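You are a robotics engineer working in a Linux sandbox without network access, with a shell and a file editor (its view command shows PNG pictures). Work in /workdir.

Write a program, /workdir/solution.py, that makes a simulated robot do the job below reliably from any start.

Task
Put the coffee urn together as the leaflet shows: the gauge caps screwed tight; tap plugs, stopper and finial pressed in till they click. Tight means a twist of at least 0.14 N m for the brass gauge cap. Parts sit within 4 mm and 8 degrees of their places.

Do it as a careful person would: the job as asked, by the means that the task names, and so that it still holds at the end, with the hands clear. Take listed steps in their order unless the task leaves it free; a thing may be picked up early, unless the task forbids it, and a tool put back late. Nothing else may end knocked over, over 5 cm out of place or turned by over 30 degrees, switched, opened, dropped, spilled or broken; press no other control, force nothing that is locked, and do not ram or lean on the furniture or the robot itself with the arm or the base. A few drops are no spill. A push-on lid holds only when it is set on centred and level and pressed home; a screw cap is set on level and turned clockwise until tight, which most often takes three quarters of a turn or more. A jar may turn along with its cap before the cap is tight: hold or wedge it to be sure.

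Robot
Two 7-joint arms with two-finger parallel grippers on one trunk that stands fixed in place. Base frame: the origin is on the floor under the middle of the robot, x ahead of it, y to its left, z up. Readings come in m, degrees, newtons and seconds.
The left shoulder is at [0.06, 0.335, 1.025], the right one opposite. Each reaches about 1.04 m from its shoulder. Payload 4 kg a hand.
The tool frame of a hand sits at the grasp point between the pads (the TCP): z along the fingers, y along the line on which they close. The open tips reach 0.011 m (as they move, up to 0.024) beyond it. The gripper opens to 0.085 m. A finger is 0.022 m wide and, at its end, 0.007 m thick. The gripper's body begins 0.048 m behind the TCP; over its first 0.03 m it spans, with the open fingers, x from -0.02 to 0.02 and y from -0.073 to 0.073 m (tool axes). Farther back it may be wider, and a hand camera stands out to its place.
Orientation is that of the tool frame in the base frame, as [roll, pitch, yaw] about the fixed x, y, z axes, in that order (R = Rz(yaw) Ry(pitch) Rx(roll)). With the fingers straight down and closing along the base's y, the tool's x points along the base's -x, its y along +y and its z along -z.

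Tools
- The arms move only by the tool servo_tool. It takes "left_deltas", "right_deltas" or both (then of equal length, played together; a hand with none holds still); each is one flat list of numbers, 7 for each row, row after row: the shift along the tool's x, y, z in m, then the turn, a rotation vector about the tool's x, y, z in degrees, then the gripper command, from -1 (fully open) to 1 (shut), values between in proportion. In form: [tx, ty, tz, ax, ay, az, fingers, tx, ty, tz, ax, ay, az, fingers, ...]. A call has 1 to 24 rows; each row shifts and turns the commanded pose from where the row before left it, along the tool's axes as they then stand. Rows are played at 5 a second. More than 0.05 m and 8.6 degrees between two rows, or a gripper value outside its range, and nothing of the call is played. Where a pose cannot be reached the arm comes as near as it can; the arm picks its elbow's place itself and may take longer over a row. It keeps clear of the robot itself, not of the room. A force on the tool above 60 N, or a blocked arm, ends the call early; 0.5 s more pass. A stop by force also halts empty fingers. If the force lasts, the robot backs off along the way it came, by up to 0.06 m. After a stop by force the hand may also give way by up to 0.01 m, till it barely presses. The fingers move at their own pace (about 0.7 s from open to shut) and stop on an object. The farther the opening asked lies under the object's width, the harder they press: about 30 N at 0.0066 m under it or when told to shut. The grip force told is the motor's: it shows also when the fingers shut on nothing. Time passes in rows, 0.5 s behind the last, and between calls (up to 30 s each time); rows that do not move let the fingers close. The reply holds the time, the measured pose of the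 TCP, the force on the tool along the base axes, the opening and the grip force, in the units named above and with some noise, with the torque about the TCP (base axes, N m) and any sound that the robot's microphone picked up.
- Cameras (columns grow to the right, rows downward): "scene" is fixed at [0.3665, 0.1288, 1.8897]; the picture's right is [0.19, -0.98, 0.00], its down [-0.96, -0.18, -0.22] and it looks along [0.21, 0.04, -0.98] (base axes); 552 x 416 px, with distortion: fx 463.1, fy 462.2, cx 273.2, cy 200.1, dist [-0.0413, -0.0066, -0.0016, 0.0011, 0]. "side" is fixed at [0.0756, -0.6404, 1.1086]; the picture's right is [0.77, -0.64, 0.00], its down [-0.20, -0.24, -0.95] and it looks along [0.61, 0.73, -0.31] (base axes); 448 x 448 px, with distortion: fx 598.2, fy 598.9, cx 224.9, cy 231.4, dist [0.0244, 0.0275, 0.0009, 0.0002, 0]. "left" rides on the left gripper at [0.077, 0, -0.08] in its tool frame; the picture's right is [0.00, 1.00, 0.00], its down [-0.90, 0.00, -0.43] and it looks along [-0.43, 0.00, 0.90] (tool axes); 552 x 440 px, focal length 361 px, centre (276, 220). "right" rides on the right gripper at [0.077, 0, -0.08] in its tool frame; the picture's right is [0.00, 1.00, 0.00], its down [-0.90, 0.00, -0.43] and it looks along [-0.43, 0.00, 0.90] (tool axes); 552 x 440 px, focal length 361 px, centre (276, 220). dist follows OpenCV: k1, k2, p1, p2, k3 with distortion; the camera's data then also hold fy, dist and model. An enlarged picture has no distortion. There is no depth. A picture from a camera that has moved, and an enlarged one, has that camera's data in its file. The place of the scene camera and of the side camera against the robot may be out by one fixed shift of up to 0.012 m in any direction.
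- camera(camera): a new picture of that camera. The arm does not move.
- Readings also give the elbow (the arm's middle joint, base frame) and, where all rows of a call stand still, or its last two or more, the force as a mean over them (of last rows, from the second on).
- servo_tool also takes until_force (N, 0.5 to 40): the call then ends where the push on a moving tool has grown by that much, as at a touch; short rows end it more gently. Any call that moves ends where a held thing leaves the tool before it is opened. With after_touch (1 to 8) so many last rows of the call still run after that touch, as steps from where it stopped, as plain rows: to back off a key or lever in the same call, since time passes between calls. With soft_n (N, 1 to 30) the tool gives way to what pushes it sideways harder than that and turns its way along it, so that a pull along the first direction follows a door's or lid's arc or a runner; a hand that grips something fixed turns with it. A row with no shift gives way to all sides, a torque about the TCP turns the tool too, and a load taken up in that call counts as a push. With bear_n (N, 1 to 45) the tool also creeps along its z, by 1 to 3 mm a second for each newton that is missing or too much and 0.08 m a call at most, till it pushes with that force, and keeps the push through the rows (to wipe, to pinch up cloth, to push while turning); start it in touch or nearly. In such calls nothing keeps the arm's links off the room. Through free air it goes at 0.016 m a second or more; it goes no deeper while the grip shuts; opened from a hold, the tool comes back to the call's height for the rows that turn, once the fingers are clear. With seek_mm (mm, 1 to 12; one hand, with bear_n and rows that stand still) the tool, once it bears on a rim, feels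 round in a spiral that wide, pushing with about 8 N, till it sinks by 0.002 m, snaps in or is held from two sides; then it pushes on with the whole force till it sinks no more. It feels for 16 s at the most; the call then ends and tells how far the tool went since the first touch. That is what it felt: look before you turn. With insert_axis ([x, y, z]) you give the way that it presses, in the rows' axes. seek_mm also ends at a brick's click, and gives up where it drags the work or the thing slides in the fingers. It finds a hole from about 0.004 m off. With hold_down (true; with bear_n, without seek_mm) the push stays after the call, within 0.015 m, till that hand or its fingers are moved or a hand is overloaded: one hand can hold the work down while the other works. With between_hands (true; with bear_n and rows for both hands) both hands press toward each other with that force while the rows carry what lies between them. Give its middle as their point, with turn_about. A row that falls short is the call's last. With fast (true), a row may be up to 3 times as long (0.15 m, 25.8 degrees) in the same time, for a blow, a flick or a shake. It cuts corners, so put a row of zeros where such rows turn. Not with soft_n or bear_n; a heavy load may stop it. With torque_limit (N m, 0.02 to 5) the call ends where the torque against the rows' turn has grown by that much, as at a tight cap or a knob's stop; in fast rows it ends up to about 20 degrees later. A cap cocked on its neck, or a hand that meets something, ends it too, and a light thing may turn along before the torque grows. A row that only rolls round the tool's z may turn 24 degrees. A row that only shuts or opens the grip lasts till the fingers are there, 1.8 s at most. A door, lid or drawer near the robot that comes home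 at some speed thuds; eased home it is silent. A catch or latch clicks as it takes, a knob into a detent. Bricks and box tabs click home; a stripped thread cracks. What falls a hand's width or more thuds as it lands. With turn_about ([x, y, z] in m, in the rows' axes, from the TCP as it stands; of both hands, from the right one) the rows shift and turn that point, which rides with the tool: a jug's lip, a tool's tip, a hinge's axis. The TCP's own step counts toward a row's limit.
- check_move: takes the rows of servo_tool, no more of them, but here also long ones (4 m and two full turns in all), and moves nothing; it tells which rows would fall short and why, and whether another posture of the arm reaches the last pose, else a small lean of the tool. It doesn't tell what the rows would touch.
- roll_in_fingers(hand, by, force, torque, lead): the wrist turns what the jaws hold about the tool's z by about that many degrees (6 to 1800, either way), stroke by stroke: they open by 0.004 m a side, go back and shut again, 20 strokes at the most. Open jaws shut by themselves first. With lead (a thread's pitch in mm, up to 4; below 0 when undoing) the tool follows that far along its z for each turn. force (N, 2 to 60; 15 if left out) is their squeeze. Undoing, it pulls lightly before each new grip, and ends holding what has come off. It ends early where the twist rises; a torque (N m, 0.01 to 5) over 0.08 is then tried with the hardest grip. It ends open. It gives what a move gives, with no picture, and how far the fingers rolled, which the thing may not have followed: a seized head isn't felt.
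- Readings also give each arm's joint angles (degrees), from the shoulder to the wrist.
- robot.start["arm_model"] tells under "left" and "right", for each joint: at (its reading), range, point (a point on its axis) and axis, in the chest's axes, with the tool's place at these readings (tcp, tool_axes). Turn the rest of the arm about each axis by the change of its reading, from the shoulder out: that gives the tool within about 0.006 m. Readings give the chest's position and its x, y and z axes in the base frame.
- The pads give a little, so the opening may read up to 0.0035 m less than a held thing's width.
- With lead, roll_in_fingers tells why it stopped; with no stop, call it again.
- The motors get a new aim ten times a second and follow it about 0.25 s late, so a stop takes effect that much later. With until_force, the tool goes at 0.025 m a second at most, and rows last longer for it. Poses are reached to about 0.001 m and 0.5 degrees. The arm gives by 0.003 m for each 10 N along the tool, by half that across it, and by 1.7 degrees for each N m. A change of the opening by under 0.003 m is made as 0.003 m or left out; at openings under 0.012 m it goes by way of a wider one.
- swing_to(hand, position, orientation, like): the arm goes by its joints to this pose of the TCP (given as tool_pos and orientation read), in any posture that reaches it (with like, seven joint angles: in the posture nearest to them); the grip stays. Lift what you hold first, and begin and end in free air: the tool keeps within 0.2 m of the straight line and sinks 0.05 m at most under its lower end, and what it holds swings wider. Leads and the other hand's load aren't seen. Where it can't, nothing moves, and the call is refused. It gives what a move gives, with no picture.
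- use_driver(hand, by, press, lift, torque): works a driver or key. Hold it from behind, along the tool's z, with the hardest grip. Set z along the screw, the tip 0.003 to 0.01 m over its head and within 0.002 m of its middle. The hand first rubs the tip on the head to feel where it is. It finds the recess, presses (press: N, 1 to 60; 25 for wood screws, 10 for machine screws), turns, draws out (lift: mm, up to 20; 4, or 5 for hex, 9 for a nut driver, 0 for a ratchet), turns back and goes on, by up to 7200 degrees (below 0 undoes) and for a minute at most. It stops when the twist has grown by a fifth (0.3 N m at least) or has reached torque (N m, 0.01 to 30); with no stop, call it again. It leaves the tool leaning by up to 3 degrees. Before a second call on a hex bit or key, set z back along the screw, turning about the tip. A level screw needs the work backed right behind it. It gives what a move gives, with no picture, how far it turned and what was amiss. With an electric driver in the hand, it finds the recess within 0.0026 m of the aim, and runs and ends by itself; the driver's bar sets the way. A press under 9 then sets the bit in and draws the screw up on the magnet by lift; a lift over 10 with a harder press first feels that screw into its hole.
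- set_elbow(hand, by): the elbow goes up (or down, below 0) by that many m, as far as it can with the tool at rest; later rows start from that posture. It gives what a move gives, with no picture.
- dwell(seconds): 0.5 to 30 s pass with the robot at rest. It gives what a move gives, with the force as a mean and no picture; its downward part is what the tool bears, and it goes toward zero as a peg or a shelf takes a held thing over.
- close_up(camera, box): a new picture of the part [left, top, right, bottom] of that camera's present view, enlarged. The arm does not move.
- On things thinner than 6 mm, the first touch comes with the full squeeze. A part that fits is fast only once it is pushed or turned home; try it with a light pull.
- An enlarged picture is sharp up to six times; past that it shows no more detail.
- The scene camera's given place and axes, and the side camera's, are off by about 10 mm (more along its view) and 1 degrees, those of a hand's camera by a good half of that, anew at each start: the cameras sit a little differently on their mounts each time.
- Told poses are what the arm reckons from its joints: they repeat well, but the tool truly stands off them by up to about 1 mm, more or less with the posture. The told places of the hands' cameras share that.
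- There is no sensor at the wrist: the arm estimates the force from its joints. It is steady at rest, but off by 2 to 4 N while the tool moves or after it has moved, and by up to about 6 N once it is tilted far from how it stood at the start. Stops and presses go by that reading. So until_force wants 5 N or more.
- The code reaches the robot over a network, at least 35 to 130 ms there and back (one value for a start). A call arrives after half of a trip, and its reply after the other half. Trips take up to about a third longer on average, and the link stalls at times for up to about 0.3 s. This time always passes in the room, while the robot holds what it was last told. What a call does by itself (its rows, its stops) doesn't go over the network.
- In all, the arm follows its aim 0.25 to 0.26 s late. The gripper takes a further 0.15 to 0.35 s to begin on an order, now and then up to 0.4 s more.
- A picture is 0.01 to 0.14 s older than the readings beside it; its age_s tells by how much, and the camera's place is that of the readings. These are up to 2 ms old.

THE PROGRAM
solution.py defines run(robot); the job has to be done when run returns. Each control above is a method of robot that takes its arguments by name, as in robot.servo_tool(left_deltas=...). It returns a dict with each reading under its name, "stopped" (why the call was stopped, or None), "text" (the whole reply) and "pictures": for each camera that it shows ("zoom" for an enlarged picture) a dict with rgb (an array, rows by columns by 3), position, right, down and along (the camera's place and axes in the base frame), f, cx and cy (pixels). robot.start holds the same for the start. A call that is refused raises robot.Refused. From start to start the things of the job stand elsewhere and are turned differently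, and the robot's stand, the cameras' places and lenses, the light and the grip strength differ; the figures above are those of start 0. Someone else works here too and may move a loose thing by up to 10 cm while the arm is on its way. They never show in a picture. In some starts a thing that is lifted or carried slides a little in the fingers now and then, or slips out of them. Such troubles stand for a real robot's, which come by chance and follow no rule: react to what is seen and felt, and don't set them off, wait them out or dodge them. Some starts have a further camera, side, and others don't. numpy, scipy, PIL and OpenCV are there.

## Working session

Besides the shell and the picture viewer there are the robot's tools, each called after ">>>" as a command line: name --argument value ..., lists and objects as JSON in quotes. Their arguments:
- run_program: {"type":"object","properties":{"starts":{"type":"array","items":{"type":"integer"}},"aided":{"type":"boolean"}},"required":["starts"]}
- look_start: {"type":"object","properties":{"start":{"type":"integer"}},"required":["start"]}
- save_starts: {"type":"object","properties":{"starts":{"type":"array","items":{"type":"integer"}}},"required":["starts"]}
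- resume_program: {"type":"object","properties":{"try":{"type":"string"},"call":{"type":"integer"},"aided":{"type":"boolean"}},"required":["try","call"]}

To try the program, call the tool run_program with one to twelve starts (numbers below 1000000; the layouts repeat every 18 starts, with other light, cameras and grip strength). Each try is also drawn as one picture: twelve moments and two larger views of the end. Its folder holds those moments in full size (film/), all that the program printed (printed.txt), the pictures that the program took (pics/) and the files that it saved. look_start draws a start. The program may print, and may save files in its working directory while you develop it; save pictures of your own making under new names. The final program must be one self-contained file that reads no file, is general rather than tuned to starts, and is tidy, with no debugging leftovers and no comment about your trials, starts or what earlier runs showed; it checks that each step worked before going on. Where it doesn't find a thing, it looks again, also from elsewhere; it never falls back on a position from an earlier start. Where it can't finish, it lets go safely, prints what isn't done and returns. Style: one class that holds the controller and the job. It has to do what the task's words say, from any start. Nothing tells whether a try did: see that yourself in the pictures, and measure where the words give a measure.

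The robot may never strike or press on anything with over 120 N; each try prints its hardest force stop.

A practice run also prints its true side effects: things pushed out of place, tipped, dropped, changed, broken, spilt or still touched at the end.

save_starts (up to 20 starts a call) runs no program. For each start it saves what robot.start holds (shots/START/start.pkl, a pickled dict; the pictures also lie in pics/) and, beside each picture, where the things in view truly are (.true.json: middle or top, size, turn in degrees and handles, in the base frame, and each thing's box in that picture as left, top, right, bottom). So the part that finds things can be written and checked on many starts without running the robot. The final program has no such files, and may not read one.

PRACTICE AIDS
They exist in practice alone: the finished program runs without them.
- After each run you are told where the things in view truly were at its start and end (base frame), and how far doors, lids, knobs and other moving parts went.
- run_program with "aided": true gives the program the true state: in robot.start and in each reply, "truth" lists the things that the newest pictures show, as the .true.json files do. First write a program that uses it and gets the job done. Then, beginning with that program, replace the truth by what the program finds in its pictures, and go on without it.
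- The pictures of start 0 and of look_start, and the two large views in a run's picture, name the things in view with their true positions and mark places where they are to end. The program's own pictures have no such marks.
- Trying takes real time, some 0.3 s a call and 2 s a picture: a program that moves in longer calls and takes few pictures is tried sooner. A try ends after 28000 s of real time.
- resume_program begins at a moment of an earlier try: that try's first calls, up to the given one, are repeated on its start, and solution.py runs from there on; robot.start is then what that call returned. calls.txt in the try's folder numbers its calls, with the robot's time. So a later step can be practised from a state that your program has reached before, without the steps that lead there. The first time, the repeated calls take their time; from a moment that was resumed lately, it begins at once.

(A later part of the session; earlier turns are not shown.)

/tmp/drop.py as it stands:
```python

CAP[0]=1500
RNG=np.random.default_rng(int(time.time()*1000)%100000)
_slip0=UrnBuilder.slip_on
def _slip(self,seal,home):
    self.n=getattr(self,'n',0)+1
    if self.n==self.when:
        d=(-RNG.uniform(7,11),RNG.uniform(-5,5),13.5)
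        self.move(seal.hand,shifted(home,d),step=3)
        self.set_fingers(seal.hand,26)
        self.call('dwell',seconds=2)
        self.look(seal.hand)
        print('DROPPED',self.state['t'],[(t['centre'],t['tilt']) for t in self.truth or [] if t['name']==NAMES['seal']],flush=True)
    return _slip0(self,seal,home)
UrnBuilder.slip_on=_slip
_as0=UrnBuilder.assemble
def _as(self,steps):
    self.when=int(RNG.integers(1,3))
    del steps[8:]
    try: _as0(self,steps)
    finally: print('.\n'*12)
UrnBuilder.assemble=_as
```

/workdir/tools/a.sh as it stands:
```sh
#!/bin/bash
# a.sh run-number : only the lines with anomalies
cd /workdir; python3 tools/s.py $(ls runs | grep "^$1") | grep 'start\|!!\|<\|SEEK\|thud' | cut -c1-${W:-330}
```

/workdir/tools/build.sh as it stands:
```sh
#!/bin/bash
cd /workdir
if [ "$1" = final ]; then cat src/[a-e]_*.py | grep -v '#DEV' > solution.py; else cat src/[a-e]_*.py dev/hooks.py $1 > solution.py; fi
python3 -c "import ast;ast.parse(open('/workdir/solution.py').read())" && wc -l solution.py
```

>>> run_program --starts '[181,183,185,187,189,191,193,195]' --aided true

```text
start 181: the program ran to its end; ended at 540 s after 366 calls; force stops 0; side effects: none; picture: runs/083_start181/film.png
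truly, at the start (base frame, m): inner coffee pot middle [0.876, 0.182, 0.78], turned -89.0 degrees; brass filter basket middle [0.776, 0.385, 0.75], turned -89.0 degrees; water spreader middle [0.655, 0.482, 0.733], turned -78.0 degrees; domed urn lid middle [0.763, -0.241, 0.765], turned -94.0 degrees; urn drip tray middle [0.542, 0.284, 0.73], turned -100.0 degrees; black drip grid middle [0.641, 0.293, 0.734], turned -91.0 degrees; gauge glass middle [0.639, -0.094, 0.777], turned -95.0 degrees; orange gauge seal middle [0.621, -0.035, 0.724], turned -85.0 degrees; gauge glass middle [0.635, -0.141, 0.777], turned -95.0 degrees; orange gauge seal middle [0.538, -0.106, 0.724], turned -99.0 degrees; brass finial middle [0.789, -0.045, 0.738], turned -83.0 degrees; brass gauge cap middle [0.547, -0.154, 0.734], turned -95.0 degrees; blue tap plug middle [0.631, -0.191, 0.748], turned -95.0 degrees; brass gauge cap middle [0.511, -0.222, 0.734], turned -93.0 degrees; red tap plug middle [0.626, -0.247, 0.748], turned -95.0 degrees; black filler stopper middle [0.554, -0.304, 0.734], turned -91.0 degrees
truly, at the end (base frame, m): inner coffee pot middle [0.876, 0.182, 0.78], turned -89.0 degrees; brass filter basket middle [0.776, 0.385, 0.75], turned -89.0 degrees; water spreader middle [0.655, 0.482, 0.733], turned -78.0 degrees; domed urn lid middle [0.763, -0.241, 0.765], turned -94.0 degrees; urn drip tray middle [0.566, 0.11, 0.734], turned -90.0 degrees; black drip grid middle [0.567, 0.11, 0.742], turned -90.0 degrees; gauge glass middle [0.623, 0.15, 0.875], turned -72.0 degrees; orange gauge seal middle [0.623, 0.15, 0.919], turned -96.0 degrees; gauge glass middle [0.624, 0.07, 0.876], turned -90.0 degrees; orange gauge seal middle [0.624, 0.07, 0.919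], turned -90.0 degrees; brass finial middle [0.789, -0.045, 0.738], turned -83.0 degrees; brass gauge cap middle [0.547, -0.154, 0.734], turned -95.0 degrees; blue tap plug middle [0.567, 0.15, 0.831], turned -90.0 degrees; brass gauge cap middle [0.511, -0.222, 0.734], turned -93.0 degrees; red tap plug middle [0.567, 0.07, 0.831], turned -90.0 degrees; black filler stopper middle [0.554, -0.304, 0.734], turned -91.0 degrees
.
.
.
.
.
.
.
.
.
.
The coffee urn is put together.
spent {'servo_tool': (190, 297), 'swing_to': (7, 14), 'check_move': (52, 36), 'camera': (83, 74), 'close_up': (34, 35)} 622 cpu 102

start 183: the program ran to its end; ended at 378 s after 284 calls; force stops 0; side effects: none; picture: runs/083_start183/film.png
truly, at the start (base frame, m): inner coffee pot middle [0.767, 0.283, 0.78], turned -97.0 degrees; brass filter basket middle [0.746, 0.465, 0.75], turned -83.0 degrees; water spreader middle [0.554, 0.45, 0.733], turned -66.0 degrees; domed urn lid middle [0.847, -0.133, 0.765], turned -87.0 degrees; urn drip tray middle [0.553, 0.281, 0.73], turned -93.0 degrees; black drip grid middle [0.645, 0.3, 0.734], turned -90.0 degrees; gauge glass middle [0.651, -0.047, 0.777], turned -89.0 degrees; orange gauge seal middle [0.56, -0.052, 0.724], turned -119.0 degrees; gauge glass middle [0.652, -0.094, 0.777], turned -89.0 degrees; orange gauge seal middle [0.519, -0.081, 0.724], turned -83.0 degrees; brass finial middle [0.712, -0.086, 0.738], turned -114.0 degrees; brass gauge cap middle [0.533, -0.16, 0.734], turned -80.0 degrees; blue tap plug middle [0.652, -0.144, 0.748], turned -89.0 degrees; brass gauge cap middle [0.653, -0.276, 0.734], turned -96.0 degrees; red tap plug middle [0.653, -0.2, 0.748], turned -89.0 degrees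; black filler stopper middle [0.524, -0.211, 0.734], turned -90.0 degrees
truly, at the end (base frame, m): inner coffee pot middle [0.781, 0.336, 0.78], turned -96.0 degrees; brass filter basket middle [0.746, 0.465, 0.75], turned -83.0 degrees; water spreader middle [0.554, 0.45, 0.733], turned -66.0 degrees; domed urn lid middle [0.847, -0.133, 0.765], turned -87.0 degrees; urn drip tray middle [0.566, 0.109, 0.734], turned -90.0 degrees; black drip grid middle [0.567, 0.108, 0.742], turned -90.0 degrees; gauge glass middle [0.623, 0.149, 0.875], turned -75.0 degrees; orange gauge seal middle [0.623, 0.15, 0.919], turned -104.0 degrees; gauge glass middle [0.623, 0.07, 0.876], turned -75.0 degrees; orange gauge seal middle [0.622, 0.069, 0.919], turned -75.0 degrees; brass finial middle [0.712, -0.086, 0.738], turned -114.0 degrees; brass gauge cap middle [0.533, -0.16, 0.734], turned -80.0 degrees; blue tap plug middle [0.567, 0.15, 0.831], turned -91.0 degrees; brass gauge cap middle [0.653, -0.276, 0.734], turned -96.0 degrees; red tap plug middle [0.567, 0.07, 0.831], turned -90.0 degrees; black filler stopper middle [0.524, -0.211, 0.734], turned -90.0 degrees
.
.
.
.
.
.
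.
.
.
.
The coffee urn is put together.
spent {'servo_tool': (149, 219), 'swing_to': (7, 14), 'check_move': (40, 18), 'camera': (69, 66), 'close_up': (19, 22)} 463 cpu 59

start 185: the program ran to its end; ended at 497 s after 370 calls; force stops 0; side effects: none; picture: runs/083_start185/film.png
truly, at the start (base frame, m): inner coffee pot middle [0.769, 0.302, 0.78], turned -85.0 degrees; brass filter basket middle [0.716, 0.489, 0.75], turned -117.0 degrees; water spreader middle [0.564, 0.444, 0.733], turned -74.0 degrees; domed urn lid middle [0.869, -0.16, 0.765], turned -66.0 degrees; urn drip tray middle [0.541, 0.278, 0.73], turned -93.0 degrees; black drip grid middle [0.649, 0.281, 0.734], turned -86.0 degrees; gauge glass middle [0.64, -0.14, 0.777], turned -99.0 degrees; orange gauge seal middle [0.563, -0.053, 0.724], turned -104.0 degrees; gauge glass middle [0.632, -0.186, 0.777], turned -99.0 degrees; orange gauge seal middle [0.541, -0.136, 0.724], turned -74.0 degrees; brass finial middle [0.736, -0.083, 0.738], turned -107.0 degrees; brass gauge cap middle [0.645, -0.064, 0.734], turned -58.0 degrees; blue tap plug middle [0.624, -0.235, 0.748], turned -99.0 degrees; brass gauge cap middle [0.545, -0.201, 0.734], turned -94.0 degrees; red tap plug middle [0.615, -0.291, 0.748], turned -99.0 degrees; black filler stopper middle [0.556, -0.317, 0.734], turned -105.0 degrees
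truly, at the end (base frame, m): inner coffee pot middle [0.769, 0.302, 0.78], turned -85.0 degrees; brass filter basket middle [0.716, 0.489, 0.75], turned -117.0 degrees; water spreader middle [0.564, 0.444, 0.733], turned -74.0 degrees; domed urn lid middle [0.869, -0.16, 0.765], turned -66.0 degrees; urn drip tray middle [0.567, 0.109, 0.734], turned -90.0 degrees; black drip grid middle [0.567, 0.109, 0.742], turned -90.0 degrees; gauge glass middle [0.623, 0.15, 0.875], turned -75.0 degrees; orange gauge seal middle [0.624, 0.15, 0.919], turned -105.0 degrees; gauge glass middle [0.623, 0.07, 0.876], turned -110.0 degrees; orange gauge seal middle [0.624, 0.07, 0.919], turned -17.0 degrees; brass finial middle [0.736, -0.083, 0.738], turned -107.0 degrees; brass gauge cap middle [0.645, -0.064, 0.734], turned -58.0 degrees; blue tap plug middle [0.567, 0.15, 0.831], turned -90.0 degrees; brass gauge cap middle [0.545, -0.201, 0.734], turned -94.0 degrees; red tap plug middle [0.567, 0.07, 0.831], turned -90.0 degrees; black filler stopper middle [0.556, -0.317, 0.734], turned -105.0 degrees
.
.
.
.
.
.
.
.
.
.
The coffee urn is put together.
spent {'servo_tool': (182, 265), 'swing_to': (7, 15), 'check_move': (52, 24), 'camera': (86, 75), 'close_up': (43, 49)} 606 cpu 101

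start 187: the program ran to its end; ended at 390 s after 286 calls; force stops 0; side effects: none; picture: runs/083_start187/film.png
truly, at the start (base frame, m): inner coffee pot middle [0.769, 0.314, 0.78], turned -92.0 degrees; brass filter basket middle [0.717, 0.501, 0.75], turned -75.0 degrees; water spreader middle [0.555, 0.46, 0.733], turned -81.0 degrees; domed urn lid middle [0.848, -0.194, 0.765], turned -63.0 degrees; urn drip tray middle [0.554, 0.287, 0.73], turned -96.0 degrees; black drip grid middle [0.649, 0.285, 0.734], turned -90.0 degrees; gauge glass middle [0.609, -0.112, 0.777], turned -78.0 degrees; orange gauge seal middle [0.528, -0.037, 0.724], turned -118.0 degrees; gauge glass middle [0.619, -0.158, 0.777], turned -78.0 degrees; orange gauge seal middle [0.575, -0.05, 0.724], turned -90.0 degrees; brass finial middle [0.75, -0.043, 0.738], turned -70.0 degrees; brass gauge cap middle [0.538, -0.138, 0.734], turned -89.0 degrees; blue tap plug middle [0.63, -0.207, 0.748], turned -78.0 degrees; brass gauge cap middle [0.545, -0.183, 0.734], turned -82.0 degrees; red tap plug middle [0.642, -0.261, 0.748], turned -78.0 degrees; black filler stopper middle [0.531, -0.257, 0.734], turned -73.0 degrees
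truly, at the end (base frame, m): inner coffee pot middle [0.769, 0.314, 0.78], turned -92.0 degrees; brass filter basket middle [0.717, 0.501, 0.75], turned -75.0 degrees; water spreader middle [0.555, 0.46, 0.733], turned -81.0 degrees; domed urn lid middle [0.848, -0.194, 0.765], turned -63.0 degrees; urn drip tray middle [0.567, 0.11, 0.734], turned -90.0 degrees; black drip grid middle [0.567, 0.11, 0.742], turned -90.0 degrees; gauge glass middle [0.623, 0.15, 0.876], turned -60.0 degrees; orange gauge seal middle [0.623, 0.15, 0.919], turned -106.0 degrees; gauge glass middle [0.623, 0.07, 0.875], turned -60.0 degrees; orange gauge seal middle [0.623, 0.07, 0.919], turned -75.0 degrees; brass finial middle [0.75, -0.043, 0.738], turned -70.0 degrees; brass gauge cap middle [0.538, -0.138, 0.734], turned -89.0 degrees; blue tap plug middle [0.567, 0.15, 0.831], turned -90.0 degrees; brass gauge cap middle [0.545, -0.183, 0.734], turned -82.0 degrees; red tap plug middle [0.567, 0.07, 0.831], turned -90.0 degrees; black filler stopper middle [0.531, -0.257, 0.734], turned -73.0 degrees
.
.
.
.
.
.
.
.
.
.
The coffee urn is put together.
spent {'servo_tool': (150, 208), 'swing_to': (7, 14), 'check_move': (40, 19), 'camera': (70, 67), 'close_up': (19, 22)} 456 cpu 60

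start 189: the program ran to its end; ended at 452 s after 304 calls; force stops 0; side effects: none; picture: runs/083_start189/film.png
truly, at the start (base frame, m): inner coffee pot middle [0.892, 0.181, 0.78], turned -109.0 degrees; brass filter basket middle [0.739, 0.495, 0.75], turned -88.0 degrees; water spreader middle [0.598, 0.432, 0.733], turned -101.0 degrees; domed urn lid middle [0.754, -0.252, 0.765], turned -92.0 degrees; urn drip tray middle [0.549, 0.292, 0.73], turned -88.0 degrees; black drip grid middle [0.722, 0.32, 0.734], turned -65.0 degrees; gauge glass middle [0.621, -0.101, 0.777], turned -93.0 degrees; orange gauge seal middle [0.552, -0.04, 0.724], turned -90.0 degrees; gauge glass middle [0.618, -0.147, 0.777], turned -93.0 degrees; orange gauge seal middle [0.653, -0.045, 0.724], turned -109.0 degrees; brass finial middle [0.833, -0.039, 0.738], turned -72.0 degrees; brass gauge cap middle [0.598, -0.04, 0.734], turned -74.0 degrees; blue tap plug middle [0.615, -0.197, 0.748], turned -93.0 degrees; brass gauge cap middle [0.533, -0.178, 0.734], turned -64.0 degrees; red tap plug middle [0.612, -0.253, 0.748], turned -93.0 degrees; black filler stopper middle [0.571, -0.315, 0.734], turned -85.0 degrees
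truly, at the end (base frame, m): inner coffee pot middle [0.892, 0.181, 0.78], turned -109.0 degrees; brass filter basket middle [0.739, 0.495, 0.75], turned -88.0 degrees; water spreader middle [0.598, 0.432, 0.733], turned -101.0 degrees; domed urn lid middle [0.754, -0.252, 0.765], turned -92.0 degrees; urn drip tray middle [0.566, 0.109, 0.734], turned -90.0 degrees; black drip grid middle [0.566, 0.109, 0.742], turned -90.0 degrees; gauge glass middle [0.623, 0.15, 0.875], turned -75.0 degrees; orange gauge seal middle [0.623, 0.15, 0.919], turned -58.0 degrees; gauge glass middle [0.623, 0.07, 0.876], turned -75.0 degrees; orange gauge seal middle [0.623, 0.069, 0.919], turned -119.0 degrees; brass finial middle [0.833, -0.039, 0.738], turned -72.0 degrees; brass gauge cap middle [0.598, -0.04, 0.734], turned -74.0 degrees; blue tap plug middle [0.567, 0.15, 0.831], turned -90.0 degrees; brass gauge cap middle [0.533, -0.178, 0.734], turned -64.0 degrees; red tap plug middle [0.567, 0.07, 0.831], turned -90.0 degrees; black filler stopper middle [0.571, -0.315, 0.734], turned -85.0 degrees
.
.
.
.
.
.
.
.
.
.
The coffee urn is put together.
spent {'servo_tool': (154, 218), 'swing_to': (8, 18), 'check_move': (44, 19), 'camera': (73, 64), 'close_up': (25, 32)} 500 cpu 84

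start 191: the program ran to its end; ended at 389 s after 275 calls; force stops 0; side effects: none; picture: runs/083_start191/film.png
truly, at the start (base frame, m): inner coffee pot middle [0.774, 0.278, 0.78], turned -87.0 degrees; brass filter basket middle [0.699, 0.459, 0.75], turned -83.0 degrees; water spreader middle [0.566, 0.482, 0.733], turned -101.0 degrees; domed urn lid middle [0.831, -0.251, 0.765], turned -114.0 degrees; urn drip tray middle [0.544, 0.32, 0.73], turned -79.0 degrees; black drip grid middle [0.651, 0.293, 0.734], turned -90.0 degrees; gauge glass middle [0.648, -0.155, 0.777], turned -94.0 degrees; orange gauge seal middle [0.553, -0.051, 0.724], turned -108.0 degrees; gauge glass middle [0.644, -0.202, 0.777], turned -94.0 degrees; orange gauge seal middle [0.553, -0.098, 0.724], turned -72.0 degrees; brass finial middle [0.738, -0.122, 0.738], turned -57.0 degrees; brass gauge cap middle [0.645, -0.064, 0.734], turned -103.0 degrees; blue tap plug middle [0.641, -0.252, 0.748], turned -94.0 degrees; brass gauge cap middle [0.563, -0.153, 0.734], turned -120.0 degrees; red tap plug middle [0.636, -0.307, 0.748], turned -94.0 degrees; black filler stopper middle [0.537, -0.267, 0.734], turned -51.0 degrees
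truly, at the end (base frame, m): inner coffee pot middle [0.774, 0.278, 0.78], turned -87.0 degrees; brass filter basket middle [0.699, 0.459, 0.75], turned -83.0 degrees; water spreader middle [0.566, 0.482, 0.733], turned -101.0 degrees; domed urn lid middle [0.831, -0.251, 0.765], turned -114.0 degrees; urn drip tray middle [0.566, 0.111, 0.734], turned -90.0 degrees; black drip grid middle [0.567, 0.112, 0.742], turned -90.0 degrees; gauge glass middle [0.623, 0.07, 0.876], turned -76.0 degrees; orange gauge seal middle [0.623, 0.149, 0.919], turned -90.0 degrees; gauge glass middle [0.623, 0.15, 0.875], turned -60.0 degrees; orange gauge seal middle [0.624, 0.07, 0.919], turned -46.0 degrees; brass finial middle [0.738, -0.122, 0.738], turned -57.0 degrees; brass gauge cap middle [0.645, -0.064, 0.734], turned -103.0 degrees; blue tap plug middle [0.567, 0.15, 0.831], turned -90.0 degrees; brass gauge cap middle [0.563, -0.153, 0.734], turned -120.0 degrees; red tap plug middle [0.567, 0.07, 0.831], turned -90.0 degrees; black filler stopper middle [0.537, -0.267, 0.734], turned -51.0 degrees
.
.
.
.
.
.
.
.
.
.
The coffee urn is put together.
spent {'swing_to': (7, 13), 'servo_tool': (146, 224), 'check_move': (38, 20), 'camera': (67, 64), 'close_up': (17, 19)} 459 cpu 57

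start 193: the program ran to its end; ended at 434 s after 322 calls; force stops 0; side effects: none; picture: runs/083_start193/film.png
truly, at the start (base frame, m): inner coffee pot middle [0.766, 0.303, 0.78], turned -89.0 degrees; brass filter basket middle [0.713, 0.493, 0.75], turned -87.0 degrees; water spreader middle [0.566, 0.493, 0.733], turned -77.0 degrees; domed urn lid middle [0.87, -0.114, 0.765], turned -90.0 degrees; urn drip tray middle [0.534, 0.325, 0.73], turned -94.0 degrees; black drip grid middle [0.63, 0.299, 0.734], turned -90.0 degrees; gauge glass middle [0.631, -0.081, 0.777], turned -96.0 degrees; orange gauge seal middle [0.541, -0.054, 0.724], turned -121.0 degrees; gauge glass middle [0.626, -0.128, 0.777], turned -96.0 degrees; orange gauge seal middle [0.56, -0.109, 0.724], turned -115.0 degrees; brass finial middle [0.707, -0.106, 0.738], turned -84.0 degrees; brass gauge cap middle [0.547, -0.16, 0.734], turned -81.0 degrees; blue tap plug middle [0.621, -0.177, 0.748], turned -96.0 degrees; brass gauge cap middle [0.521, -0.221, 0.734], turned -103.0 degrees; red tap plug middle [0.615, -0.233, 0.748], turned -96.0 degrees; black filler stopper middle [0.556, -0.326, 0.734], turned -73.0 degrees
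truly, at the end (base frame, m): inner coffee pot middle [0.766, 0.303, 0.78], turned -89.0 degrees; brass filter basket middle [0.713, 0.493, 0.75], turned -87.0 degrees; water spreader middle [0.566, 0.493, 0.733], turned -77.0 degrees; domed urn lid middle [0.87, -0.114, 0.765], turned -90.0 degrees; urn drip tray middle [0.566, 0.109, 0.734], turned -90.0 degrees; black drip grid middle [0.566, 0.108, 0.742], turned -90.0 degrees; gauge glass middle [0.623, 0.15, 0.875], turned -75.0 degrees; orange gauge seal middle [0.623, 0.15, 0.919], turned -135.0 degrees; gauge glass middle [0.623, 0.07, 0.876], turned -90.0 degrees; orange gauge seal middle [0.623, 0.069, 0.919], turned -75.0 degrees; brass finial middle [0.707, -0.106, 0.738], turned -84.0 degrees; brass gauge cap middle [0.547, -0.16, 0.734], turned -81.0 degrees; blue tap plug middle [0.567, 0.15, 0.831], turned -90.0 degrees; brass gauge cap middle [0.521, -0.221, 0.734], turned -103.0 degrees; red tap plug middle [0.567, 0.07, 0.831], turned -90.0 degrees; black filler stopper middle [0.556, -0.326, 0.734], turned -73.0 degrees
.
.
.
.
.
.
.
.
.
.
The coffee urn is put together.
spent {'servo_tool': (173, 244), 'swing_to': (7, 18), 'check_move': (44, 21), 'camera': (76, 68), 'close_up': (22, 24)} 501 cpu 62

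start 195: the program ran to its end; ended at 488 s after 343 calls; force stops 0; side effects: none; picture: runs/083_start195/film.png
truly, at the start (base frame, m): inner coffee pot middle [0.762, 0.296, 0.78], turned -89.0 degrees; brass filter basket middle [0.718, 0.487, 0.75], turned -88.0 degrees; water spreader middle [0.587, 0.495, 0.733], turned -108.0 degrees; domed urn lid middle [0.851, -0.157, 0.765], turned -94.0 degrees; urn drip tray middle [0.534, 0.289, 0.73], turned -89.0 degrees; black drip grid middle [0.631, 0.282, 0.734], turned -95.0 degrees; gauge glass middle [0.652, -0.136, 0.777], turned -91.0 degrees; orange gauge seal middle [0.559, -0.052, 0.724], turned -97.0 degrees; gauge glass middle [0.652, -0.183, 0.777], turned -91.0 degrees; orange gauge seal middle [0.508, -0.052, 0.724], turned -81.0 degrees; brass finial middle [0.726, -0.089, 0.738], turned -55.0 degrees; brass gauge cap middle [0.608, -0.061, 0.734], turned -73.0 degrees; blue tap plug middle [0.651, -0.233, 0.748], turned -91.0 degrees; brass gauge cap middle [0.589, -0.175, 0.734], turned -110.0 degrees; red tap plug middle [0.65, -0.289, 0.748], turned -91.0 degrees; black filler stopper middle [0.521, -0.273, 0.734], turned -113.0 degrees
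truly, at the end (base frame, m): inner coffee pot middle [0.762, 0.296, 0.78], turned -89.0 degrees; brass filter basket middle [0.718, 0.487, 0.75], turned -88.0 degrees; water spreader middle [0.587, 0.495, 0.733], turned -108.0 degrees; domed urn lid middle [0.851, -0.157, 0.765], turned -94.0 degrees; urn drip tray middle [0.567, 0.109, 0.734], turned -90.0 degrees; black drip grid middle [0.566, 0.109, 0.742], turned -90.0 degrees; gauge glass middle [0.623, 0.07, 0.875], turned -75.0 degrees; orange gauge seal middle [0.623, 0.15, 0.919], turned -74.0 degrees; gauge glass middle [0.623, 0.15, 0.875], turned -60.0 degrees; orange gauge seal middle [0.624, 0.07, 0.919], turned -105.0 degrees; brass finial middle [0.726, -0.089, 0.738], turned -55.0 degrees; brass gauge cap middle [0.608, -0.061, 0.734], turned -73.0 degrees; blue tap plug middle [0.567, 0.15, 0.831], turned -90.0 degrees; brass gauge cap middle [0.589, -0.175, 0.734], turned -110.0 degrees; red tap plug middle [0.567, 0.07, 0.831], turned -91.0 degrees; black filler stopper middle [0.521, -0.273, 0.734], turned -113.0 degrees
.
.
.
.
.
.
.
.
.
.
The coffee urn is put together.
spent {'servo_tool': (179, 257), 'swing_to': (7, 15), 'check_move': (46, 21), 'camera': (77, 73), 'close_up': (34, 32)} 520 cpu 65
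```

```bash
cd /workdir; grep -E "DROPPED|Trying again|Stopped" runs/083_*/out.txt | sed -e 's/runs.083_start//' -e 's/.out.txt//' | cut -c1-200
```

```text
181:Trying again: the seal got stuck on the end of the glass.
181:Trying again: the seal has to be taken anew.
181:Trying again: the seal is not where it was.
181:Trying again: the seal has to be taken anew.
185:Trying again: the seal does not sit as it should.
185:Trying again: the seal has to be taken anew.
189:Trying again: the seal has slipped out of the fingers.
193:Trying again: the seal got stuck on the end of the glass.
193:Trying again: the seal has to be taken anew.
195:Trying again: the seal got stuck on the end of the glass.
195:Trying again: the seal has to be taken anew.
195:Trying again: the fingers did not get round the seal.
```

```bash
cd /workdir; grep -c DROPPED runs/083_*/*.txt | head -30; grep -n "slip_on" solution.py; W=260 tools/a.sh 083
```

```text
runs/083_start181/calls.txt:0
runs/083_start181/out.txt:0
runs/083_start181/printed.txt:0
runs/083_start183/calls.txt:0
runs/083_start183/out.txt:0
runs/083_start183/printed.txt:0
runs/083_start185/calls.txt:0
runs/083_start185/out.txt:0
runs/083_start185/printed.txt:0
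runs/083_start187/calls.txt:0
runs/083_start187/out.txt:0
runs/083_start187/printed.txt:0
runs/083_start189/calls.txt:0
runs/083_start189/out.txt:0
runs/083_start189/printed.txt:0
runs/083_start191/calls.txt:0
runs/083_start191/out.txt:0
runs/083_start191/printed.txt:0
runs/083_start193/calls.txt:0
runs/083_start193/out.txt:0
runs/083_start193/printed.txt:0
runs/083_start195/calls.txt:0
runs/083_start195/out.txt:0
runs/083_start195/printed.txt:0
1685:                if (self.slip_on if how.squeeze else self.insert)(part, above(0, aside)):
1704:    def slip_on(self, seal, home):
1995:_slip0=UrnBuilder.slip_on
2006:UrnBuilder.slip_on=_slip
083_start181 B0.69
p33 tray l c12 T0 b0.73 g0.57 <slid [-0.9 1.0 -2.3] 3.21> g0.62[-0.7 -0.8 2.7]t4 g0.67[0.4 -1.1 3.1]t4 h-1.2[0.3 -0.6 3.7]t3 B0.68 S[-150.8 -0.2 4.9] 0.74
p52 red plug r c2 T45 b0.52 g0.48 g0.45 B0.68 g0.46 h15.6 SEEK h4.8 *snap S[0.1 0.2 -1.0] 0.72 0.65
p75 seal r c12 T30 b0.83 g0.78 g0.66 B0.71 g0.70 B0.74 h0.0t14 <! 17.20 | true-est [1.1 0.4 5.8] tilt 13> !! Trying again: the seal got stuck on the end of the glass. <! set down 0.00 29.91 | true-est [1.0 1.0 -0.6] tilt 0> !! Trying again: the seal has to be 
p87 seal r c13 T22 b0.00[35.5 29.4 0.5] !! Trying again: the seal is not where it was.
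p94 seal r c56 T45 <! lean 0.00 final False w 18.70 world 45.00> b0.81 <! set down 0.00 45.20 | true-est [0.0 0.0 -0.6] tilt 0> !! Trying again: the seal has to be taken anew.
p111 seal r c10 T22 b0.84[-0.7 -0.5 -3.2] g0.77[-0.7 0 -2.7] g0.59[-0.7 -0.2 -2.7] B0.62 g0.63[-1.0 -0.7 -2.9] B0.65 h0.0[-0.4 0 -2.3] S[1.9 0.2 0] 0.77 0.81 !! . !! . !! . !! . !! . !! . !! . !! . !! . !! . !! . !! . !! The coffee urn is put together.
083_start183 B0.68
p35 tray l c11 T0 b0.70 g0.71 <slid [-0.3 0.8 -1.9] 0.96> g0.69[-0.7 -0.4 2.3] g0.69t3 h-1.4[-0.2 0.3 2.4]t2 B0.67 S[-150.7 -0.7 4.4] 0.73
p54 red plug r c2 T45 b0.66 g0.52 g0.46 B0.66 g0.44 h15.1 SEEK h5.0 *snap S[0 0 -0.9] 0.66 0.79
p82 seal r c10 T22 b0.83 g0.80 g0.68 B0.69 g0.69 B0.68 h0.0[-1.1 0 -4.2] S[-0.7 -1.0 0] 0.78 0.77 !! . !! . !! . !! . !! . !! . !! . !! . !! . !! . !! . !! . !! The coffee urn is put together.
083_start185 B0.68
p37 tray l c11 T0 b0.56[0.1 2.4 -1.6] g0.61 <slid [-4.3 0.6 -3.2] 1.11> g0.68 g0.70 h-0.9 B0.68 S[-150.8 -0.7 4.6] 0.71
p43 grid l c14 T50 b0.67 g0.83 <slid [-0.1 -0.1 2.0] 0.14> g0.91 B0.71 g0.90 B0.66 h1.5
p96 seal r c9 T22 b0.86 g0.69 g0.65 B0.71 g0.68 B0.71 h0.0[2.6 2.6 -1.6]t61 S[2.0 1.4 -3.0] 0.18 0.13[15.0 5.1 -1.0]t39 !! Trying again: the seal does not sit as it should. S[0.4 -0.3 1.0] 0.08 0.08[16.6 6.8 -5.0]t39
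p116 seal r c23 T22 <! lean 37.88 final True w 18.70 world 59.19> b0.77[-1.3 1.3 -2.6]t103 <! set down 0.00 21.70 | true-est [0.0 3.0 -2.4] tilt 0> !! Trying again: the seal has to be taken anew.
p123 seal r c10 T22 b0.85[-1.6 0.8 -2.3] g0.72[-1.5 0.7 -2.4] g0.68 B0.71 g0.64 B0.70 h0.0[-0.9 1.0 -3.4] S[0.7 0.2 0] 0.70 0.82[-0.7 1.1 -2.3] !! . !! . !! . !! . !! . !! . !! . !! . !! . !! . !! . !! . !! The coffee urn is put together.
083_start187 B0.68
p41 grid l c13 T50 b0.88 g0.94 g0.93 B0.71 g0.92 B0.66 h15.8 g0.88 <slid [-0.1 -0.1 -3.7] 0.45> B0.68 h1.2
p83 seal r c10 T22 b0.85 g0.76 g0.60 B0.70 g0.63 B0.73 h0.0[0.5 0.9 9.4]t6 S[-0.3 0.2 0] 0.80 0.82 !! . !! . !! . !! . !! . !! . !! . !! . !! . !! . !! . !! . !! The coffee urn is put together.
083_start189 <gone tray 0.00> <gone tray 0.00> B0.69
p44 grid l c16 T50 b0.90 g0.94 <check left hand would fall short: row 1 (row 1: joint 4 at its end (1 is at the shoulder);> g0.91 B0.69 g0.91 B0.71 h1.1
p78 seal r c12 T22 b0.85 <#237 the held thing left the tool> !! Trying again: the seal has slipped out of the fingers.
p92 seal r c10 T22 b0.83 g0.68 g0.57 B0.69 g0.57 B0.69 h0.0t2 S[0.4 -0.8 1.1] 0.76 0.79 !! . !! . !! . !! . !! . !! . !! . !! . !! . !! . !! . !! . !! The coffee urn is put together.
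083_start191 B0.67
p78 seal r c10 T22 b0.87 g0.72 g0.67 B0.71 g0.69 B0.71 h0.0 S[0.6 0.5 -1.0] 0.77 0.81 !! . !! . !! . !! . !! . !! . !! . !! . !! . !! . !! . !! . !! The coffee urn is put together.
083_start193 B0.65
p79 seal r c10 T22 b0.83 g0.70 g0.55 B0.67 g0.57 B0.69 h0.0[0.5 1.6 6.2]t27 <! 18.10 | true-est [0.6 0.7 9.4] tilt 26> !! Trying again: the seal got stuck on the end of the glass. <! set down 0.00 22.32 | true-est [-1.0 -1.0 0.4] tilt 0> !! Trying again: the s
p92 seal r c10 T22 b0.82 g0.68 g0.55 B0.67 g0.52 B0.68 h0.0t4 S[0 -0.4 -1.0] 0.77 0.78 !! . !! . !! . !! . !! . !! . !! . !! . !! . !! . !! . !! . !! The coffee urn is put together.
083_start195 B0.70
p71 seal r c11 T30 b0.85 g0.62 g0.60 B0.71 g0.68 B0.69 h0.0[-0.8 -0.3 9.7]t9 <! 18.80 | true-est [0.2 0.5 7.5] tilt 15> !! Trying again: the seal got stuck on the end of the glass. <! set down 0.00 30.12 | true-est [-1.0 0.0 -0.8] tilt 0> !! Trying again: the 
p83 seal r c11 T30 b0.86 !! Trying again: the fingers did not get round the seal.
p105 seal r c10 T22 b0.84 g0.67 g0.55 B0.66 g0.58 B0.67 h0.0t2 S[0.9 0.5 1.0] 0.75 0.82 !! . !! . !! . !! . !! . !! . !! . !! . !! . !! . !! . !! . !! The coffee urn is put together.
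```

```bash
cd /workdir; sed -i 's/self\.n=getattr(self,.n.,0)+1/self.slips=getattr(self,"slips",0)+1/; s/if self\.n==self\.when/if self.slips==1/; s/del steps\[8:\]/del steps[7:]; steps[6]=LEAFLET[5+self.when]/' /tmp/drop.py; grep -n "slips\|steps" /tmp/drop.py; tools/build.sh /tmp/drop.py
```

```text
6:    self.slips=getattr(self,"slips",0)+1
7:    if self.slips==1:
17:def _as(self,steps):
19:    del steps[7:]; steps[6]=LEAFLET[5+self.when]
20:    try: _as0(self,steps)
2013 solution.py
```

>>> run_program --starts '[182,184,186,188,190,192]' --aided true

```text
start 182: the program ran to its end; ended at 444 s after 323 calls; force stops 0; side effects: none; picture: runs/084_start182/film.png
truly, at the start (base frame, m): inner coffee pot middle [0.77, 0.292, 0.78], turned -79.0 degrees; brass filter basket middle [0.727, 0.444, 0.75], turned -88.0 degrees; water spreader middle [0.555, 0.441, 0.733], turned -91.0 degrees; domed urn lid middle [0.877, -0.22, 0.765], turned -84.0 degrees; urn drip tray middle [0.545, 0.302, 0.73], turned -88.0 degrees; black drip grid middle [0.646, 0.277, 0.734], turned -91.0 degrees; gauge glass middle [0.637, -0.046, 0.777], turned -85.0 degrees; orange gauge seal middle [0.564, -0.053, 0.724], turned -100.0 degrees; gauge glass middle [0.641, -0.093, 0.777], turned -85.0 degrees; orange gauge seal middle [0.504, -0.082, 0.724], turned -85.0 degrees; brass finial middle [0.714, -0.048, 0.738], turned -71.0 degrees; brass gauge cap middle [0.534, -0.146, 0.734], turned -122.0 degrees; blue tap plug middle [0.645, -0.143, 0.748], turned -85.0 degrees; brass gauge cap middle [0.518, -0.198, 0.734], turned -104.0 degrees; red tap plug middle [0.65, -0.199, 0.748], turned -85.0 degrees; black filler stopper middle [0.572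, -0.203, 0.734], turned -105.0 degrees
truly, at the end (base frame, m): inner coffee pot middle [0.77, 0.292, 0.78], turned -79.0 degrees; brass filter basket middle [0.727, 0.444, 0.75], turned -88.0 degrees; water spreader middle [0.555, 0.441, 0.733], turned -91.0 degrees; domed urn lid middle [0.877, -0.22, 0.765], turned -84.0 degrees; urn drip tray middle [0.565, 0.109, 0.734], turned -91.0 degrees; black drip grid middle [0.566, 0.109, 0.742], turned -91.0 degrees; gauge glass middle [0.623, 0.07, 0.876], turned -75.0 degrees; orange gauge seal middle [0.623, 0.07, 0.919], turned -90.0 degrees; gauge glass middle [0.623, 0.15, 0.875], turned -60.0 degrees; orange gauge seal middle [0.623, 0.141, 0.733], turned -82.0 degrees; brass finial middle [0.714, -0.048, 0.738], turned -71.0 degrees; brass gauge cap middle [0.534, -0.146, 0.734], turned -122.0 degrees; blue tap plug middle [0.567, 0.15, 0.831], turned -90.0 degrees; brass gauge cap middle [0.518, -0.198, 0.734], turned -104.0 degrees; red tap plug middle [0.567, 0.07, 0.831], turned -90.0 degrees; black filler stopper middle [0.572, -0.203, 0.734], turned -105.0 degrees
.
.
.
.
.
.
.
.
.
.
The coffee urn is put together.
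spent {'servo_tool': (160, 173), 'swing_to': (7, 12), 'check_move': (46, 17), 'camera': (78, 47), 'close_up': (31, 27), 'dwell': (1, 1)} 401 cpu 85

start 184: the program ran to its end; ended at 527 s after 363 calls; force stops 0; side effects: none; picture: runs/084_start184/film.png
truly, at the start (base frame, m): inner coffee pot middle [0.764, 0.279, 0.78], turned -90.0 degrees; brass filter basket middle [0.765, 0.427, 0.75], turned -98.0 degrees; water spreader middle [0.563, 0.498, 0.733], turned -76.0 degrees; domed urn lid middle [0.85, -0.247, 0.765], turned -62.0 degrees; urn drip tray middle [0.543, 0.313, 0.73], turned -82.0 degrees; black drip grid middle [0.647, 0.304, 0.734], turned -94.0 degrees; gauge glass middle [0.606, -0.133, 0.777], turned -89.0 degrees; orange gauge seal middle [0.512, -0.062, 0.724], turned -86.0 degrees; gauge glass middle [0.607, -0.18, 0.777], turned -89.0 degrees; orange gauge seal middle [0.548, -0.124, 0.724], turned -64.0 degrees; brass finial middle [0.593, -0.077, 0.738], turned -74.0 degrees; brass gauge cap middle [0.665, -0.201, 0.734], turned -108.0 degrees; blue tap plug middle [0.608, -0.23, 0.748], turned -89.0 degrees; brass gauge cap middle [0.536, -0.234, 0.734], turned -99.0 degrees; red tap plug middle [0.608, -0.286, 0.748], turned -89.0 degrees; black filler stopper middle [0.519, -0.287, 0.734], turned -91.0 degrees
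truly, at the end (base frame, m): inner coffee pot middle [0.764, 0.279, 0.78], turned -90.0 degrees; brass filter basket middle [0.765, 0.427, 0.75], turned -98.0 degrees; water spreader middle [0.563, 0.498, 0.733], turned -76.0 degrees; domed urn lid middle [0.85, -0.247, 0.765], turned -62.0 degrees; urn drip tray middle [0.567, 0.109, 0.734], turned -90.0 degrees; black drip grid middle [0.567, 0.11, 0.742], turned -90.0 degrees; gauge glass middle [0.623, 0.07, 0.875], turned -76.0 degrees; orange gauge seal middle [0.623, 0.15, 0.919], turned 59.0 degrees; gauge glass middle [0.623, 0.149, 0.875], turned -64.0 degrees; orange gauge seal middle [0.68, -0.071, 0.724], turned -85.0 degrees; brass finial middle [0.593, -0.077, 0.738], turned -74.0 degrees; brass gauge cap middle [0.665, -0.201, 0.734], turned -108.0 degrees; blue tap plug middle [0.567, 0.15, 0.831], turned -89.0 degrees; brass gauge cap middle [0.536, -0.234, 0.734], turned -99.0 degrees; red tap plug middle [0.567, 0.07, 0.831], turned -90.0 degrees; black filler stopper middle [0.519, -0.287, 0.734], turned -91.0 degrees
.
.
.
.
.
.
.
.
.
.
The coffee urn is put together.
spent {'servo_tool': (194, 218), 'swing_to': (8, 14), 'check_move': (49, 24), 'camera': (83, 47), 'close_up': (28, 20), 'dwell': (1, 1)} 484 cpu 122

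start 186: the program ran to its end; ended at 408 s after 290 calls; force stops 0; side effects: none; picture: runs/084_start186/film.png
truly, at the start (base frame, m): inner coffee pot middle [0.763, 0.29, 0.78], turned -84.0 degrees; brass filter basket middle [0.767, 0.482, 0.75], turned -89.0 degrees; water spreader middle [0.569, 0.508, 0.733], turned -118.0 degrees; domed urn lid middle [0.859, -0.139, 0.765], turned -94.0 degrees; urn drip tray middle [0.542, 0.329, 0.73], turned -91.0 degrees; black drip grid middle [0.642, 0.287, 0.734], turned -86.0 degrees; gauge glass middle [0.621, -0.125, 0.777], turned -84.0 degrees; orange gauge seal middle [0.552, -0.045, 0.724], turned -95.0 degrees; gauge glass middle [0.625, -0.172, 0.777], turned -84.0 degrees; orange gauge seal middle [0.516, -0.041, 0.724], turned -92.0 degrees; brass finial middle [0.619, -0.045, 0.738], turned -61.0 degrees; brass gauge cap middle [0.509, -0.095, 0.734], turned -92.0 degrees; blue tap plug middle [0.63, -0.222, 0.748], turned -84.0 degrees; brass gauge cap middle [0.561, -0.214, 0.734], turned -92.0 degrees; red tap plug middle [0.636, -0.278, 0.748], turned -84.0 degrees; black filler stopper middle [0.565, -0.311, 0.734], turned -89.0 degrees
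truly, at the end (base frame, m): inner coffee pot middle [0.763, 0.29, 0.78], turned -84.0 degrees; brass filter basket middle [0.767, 0.482, 0.75], turned -89.0 degrees; water spreader middle [0.569, 0.508, 0.733], turned -118.0 degrees; domed urn lid middle [0.859, -0.139, 0.765], turned -94.0 degrees; urn drip tray middle [0.566, 0.11, 0.734], turned -90.0 degrees; black drip grid middle [0.566, 0.11, 0.742], turned -90.0 degrees; gauge glass middle [0.623, 0.15, 0.875], turned -60.0 degrees; orange gauge seal middle [0.632, 0.128, 0.733], turned -137.0 degrees; gauge glass middle [0.623, 0.07, 0.876], turned -75.0 degrees; orange gauge seal middle [0.624, 0.07, 0.919], turned -105.0 degrees; brass finial middle [0.619, -0.045, 0.738], turned -61.0 degrees; brass gauge cap middle [0.509, -0.095, 0.734], turned -92.0 degrees; blue tap plug middle [0.567, 0.15, 0.831], turned -90.0 degrees; brass gauge cap middle [0.561, -0.214, 0.734], turned -92.0 degrees; red tap plug middle [0.567, 0.07, 0.831], turned -90.0 degrees; black filler stopper middle [0.565, -0.311, 0.734], turned -89.0 degrees
.
.
.
.
.
.
.
.
.
.
The coffee urn is put together.
spent {'servo_tool': (149, 163), 'swing_to': (7, 12), 'check_move': (40, 14), 'camera': (71, 46), 'close_up': (22, 16), 'dwell': (1, 1)} 342 cpu 57

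start 188: the program ran to its end; ended at 402 s after 295 calls; force stops 0; side effects: urn seal0 on the floor; picture: runs/084_start188/film.png
truly, at the start (base frame, m): inner coffee pot middle [0.823, 0.293, 0.78], turned -86.0 degrees; brass filter basket middle [0.755, 0.476, 0.75], turned -88.0 degrees; water spreader middle [0.562, 0.452, 0.733], turned -114.0 degrees; domed urn lid middle [0.835, -0.16, 0.765], turned -78.0 degrees; urn drip tray middle [0.546, 0.305, 0.73], turned -85.0 degrees; black drip grid middle [0.693, 0.281, 0.734], turned -101.0 degrees; gauge glass middle [0.626, -0.119, 0.777], turned -87.0 degrees; orange gauge seal middle [0.51, -0.063, 0.724], turned -103.0 degrees; gauge glass middle [0.629, -0.166, 0.777], turned -87.0 degrees; orange gauge seal middle [0.596, -0.05, 0.724], turned -78.0 degrees; brass finial middle [0.726, -0.046, 0.738], turned -88.0 degrees; brass gauge cap middle [0.673, -0.045, 0.734], turned -116.0 degrees; blue tap plug middle [0.631, -0.216, 0.748], turned -87.0 degrees; brass gauge cap middle [0.534, -0.138, 0.734], turned -62.0 degrees; red tap plug middle [0.635, -0.272, 0.748], turned -87.0 degrees; black filler stopper middle [0.519, -0.238, 0.734], turned -110.0 degrees
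truly, at the end (base frame, m): inner coffee pot middle [0.823, 0.293, 0.78], turned -86.0 degrees; brass filter basket middle [0.755, 0.476, 0.75], turned -88.0 degrees; water spreader middle [0.562, 0.452, 0.733], turned -114.0 degrees; domed urn lid middle [0.835, -0.16, 0.765], turned -78.0 degrees; urn drip tray middle [0.566, 0.11, 0.734], turned -90.0 degrees; black drip grid middle [0.567, 0.109, 0.742], turned -90.0 degrees; gauge glass middle [0.623, 0.07, 0.875], turned -75.0 degrees; orange gauge seal middle [0.712, -0.046, 0.004], turned -126.0 degrees; gauge glass middle [0.623, 0.149, 0.875], turned -60.0 degrees; orange gauge seal middle [0.623, 0.15, 0.919], turned -76.0 degrees; brass finial middle [0.726, -0.046, 0.738], turned -88.0 degrees; brass gauge cap middle [0.673, -0.045, 0.734], turned -116.0 degrees; blue tap plug middle [0.567, 0.15, 0.831], turned -90.0 degrees; brass gauge cap middle [0.534, -0.138, 0.734], turned -62.0 degrees; red tap plug middle [0.567, 0.07, 0.831], turned -89.0 degrees; black filler stopper middle [0.519, -0.238, 0.734], turned -110.0 degrees
.
.
.
.
.
.
.
.
.
.
The coffee urn is put together.
spent {'servo_tool': (154, 170), 'swing_to': (7, 12), 'check_move': (41, 13), 'camera': (72, 45), 'close_up': (20, 15), 'dwell': (1, 1)} 348 cpu 57

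start 190: the program ran to its end; ended at 503 s after 357 calls; force stops 0; side effects: none; picture: runs/084_start190/film.png
truly, at the start (base frame, m): inner coffee pot middle [0.772, 0.288, 0.78], turned -89.0 degrees; brass filter basket middle [0.717, 0.455, 0.75], turned -104.0 degrees; water spreader middle [0.571, 0.436, 0.733], turned -111.0 degrees; domed urn lid middle [0.875, -0.152, 0.765], turned -76.0 degrees; urn drip tray middle [0.549, 0.293, 0.73], turned -90.0 degrees; black drip grid middle [0.645, 0.294, 0.734], turned -84.0 degrees; gauge glass middle [0.611, -0.095, 0.777], turned -77.0 degrees; orange gauge seal middle [0.567, -0.032, 0.724], turned -79.0 degrees; gauge glass middle [0.621, -0.141, 0.777], turned -77.0 degrees; orange gauge seal middle [0.635, -0.031, 0.724], turned -83.0 degrees; brass finial middle [0.705, -0.051, 0.738], turned -66.0 degrees; brass gauge cap middle [0.515, -0.166, 0.734], turned -85.0 degrees; blue tap plug middle [0.632, -0.19, 0.748], turned -77.0 degrees; brass gauge cap middle [0.521, -0.234, 0.734], turned -92.0 degrees; red tap plug middle [0.644, -0.244, 0.748], turned -77.0 degrees; black filler stopper middle [0.673, -0.309, 0.734], turned -116.0 degrees
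truly, at the end (base frame, m): inner coffee pot middle [0.772, 0.288, 0.78], turned -89.0 degrees; brass filter basket middle [0.717, 0.455, 0.75], turned -104.0 degrees; water spreader middle [0.571, 0.436, 0.733], turned -111.0 degrees; domed urn lid middle [0.875, -0.152, 0.765], turned -76.0 degrees; urn drip tray middle [0.567, 0.111, 0.734], turned -90.0 degrees; black drip grid middle [0.567, 0.111, 0.742], turned -90.0 degrees; gauge glass middle [0.623, 0.15, 0.875], turned -60.0 degrees; orange gauge seal middle [0.538, -0.001, 0.729], turned 64.0 degrees; gauge glass middle [0.624, 0.07, 0.875], turned -60.0 degrees; orange gauge seal middle [0.623, 0.07, 0.919], turned -105.0 degrees; brass finial middle [0.705, -0.051, 0.738], turned -66.0 degrees; brass gauge cap middle [0.515, -0.166, 0.734], turned -85.0 degrees; blue tap plug middle [0.567, 0.15, 0.831], turned -92.0 degrees; brass gauge cap middle [0.521, -0.234, 0.734], turned -92.0 degrees; red tap plug middle [0.567, 0.07, 0.831], turned -93.0 degrees; black filler stopper middle [0.673, -0.309, 0.734], turned -116.0 degrees
.
.
.
.
.
.
.
.
.
.
The coffee urn is put together.
spent {'servo_tool': (182, 206), 'swing_to': (7, 13), 'check_move': (51, 18), 'camera': (84, 53), 'close_up': (32, 24), 'dwell': (1, 1)} 431 cpu 76

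start 192: the program ran to its end; ended at 403 s after 285 calls; force stops 0; side effects: none; picture: runs/084_start192/film.png
truly, at the start (base frame, m): inner coffee pot middle [0.775, 0.284, 0.78], turned -91.0 degrees; brass filter basket middle [0.77, 0.466, 0.75], turned -93.0 degrees; water spreader middle [0.615, 0.43, 0.733], turned -79.0 degrees; domed urn lid middle [0.794, -0.211, 0.765], turned -80.0 degrees; urn drip tray middle [0.553, 0.291, 0.73], turned -90.0 degrees; black drip grid middle [0.64, 0.283, 0.734], turned -88.0 degrees; gauge glass middle [0.647, -0.065, 0.777], turned -89.0 degrees; orange gauge seal middle [0.531, -0.036, 0.724], turned -80.0 degrees; gauge glass middle [0.648, -0.112, 0.777], turned -89.0 degrees; orange gauge seal middle [0.561, -0.089, 0.724], turned -88.0 degrees; brass finial middle [0.732, -0.036, 0.738], turned -79.0 degrees; brass gauge cap middle [0.581, -0.136, 0.734], turned -104.0 degrees; blue tap plug middle [0.649, -0.162, 0.748], turned -89.0 degrees; brass gauge cap middle [0.586, -0.196, 0.734], turned -111.0 degrees; red tap plug middle [0.651, -0.218, 0.748], turned -89.0 degrees; black filler stopper middle [0.54, -0.319, 0.734], turned -127.0 degrees
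truly, at the end (base frame, m): inner coffee pot middle [0.775, 0.284, 0.78], turned -91.0 degrees; brass filter basket middle [0.77, 0.466, 0.75], turned -93.0 degrees; water spreader middle [0.615, 0.43, 0.733], turned -79.0 degrees; domed urn lid middle [0.794, -0.211, 0.765], turned -80.0 degrees; urn drip tray middle [0.567, 0.11, 0.734], turned -90.0 degrees; black drip grid middle [0.568, 0.11, 0.742], turned -90.0 degrees; gauge glass middle [0.622, 0.07, 0.875], turned -90.0 degrees; orange gauge seal middle [0.615, 0.283, 0.729], turned 42.0 degrees; gauge glass middle [0.623, 0.15, 0.875], turned -60.0 degrees; orange gauge seal middle [0.623, 0.15, 0.919], turned -76.0 degrees; brass finial middle [0.732, -0.036, 0.738], turned -79.0 degrees; brass gauge cap middle [0.581, -0.136, 0.734], turned -104.0 degrees; blue tap plug middle [0.567, 0.15, 0.831], turned -89.0 degrees; brass gauge cap middle [0.586, -0.196, 0.734], turned -111.0 degrees; red tap plug middle [0.567, 0.07, 0.831], turned -89.0 degrees; black filler stopper middle [0.54, -0.319, 0.734], turned -127.0 degrees
.
.
.
.
.
.
.
.
.
.
The coffee urn is put together.
spent {'servo_tool': (150, 167), 'swing_to': (7, 13), 'check_move': (39, 14), 'camera': (70, 43), 'close_up': (18, 15), 'dwell': (1, 1)} 342 cpu 55
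```

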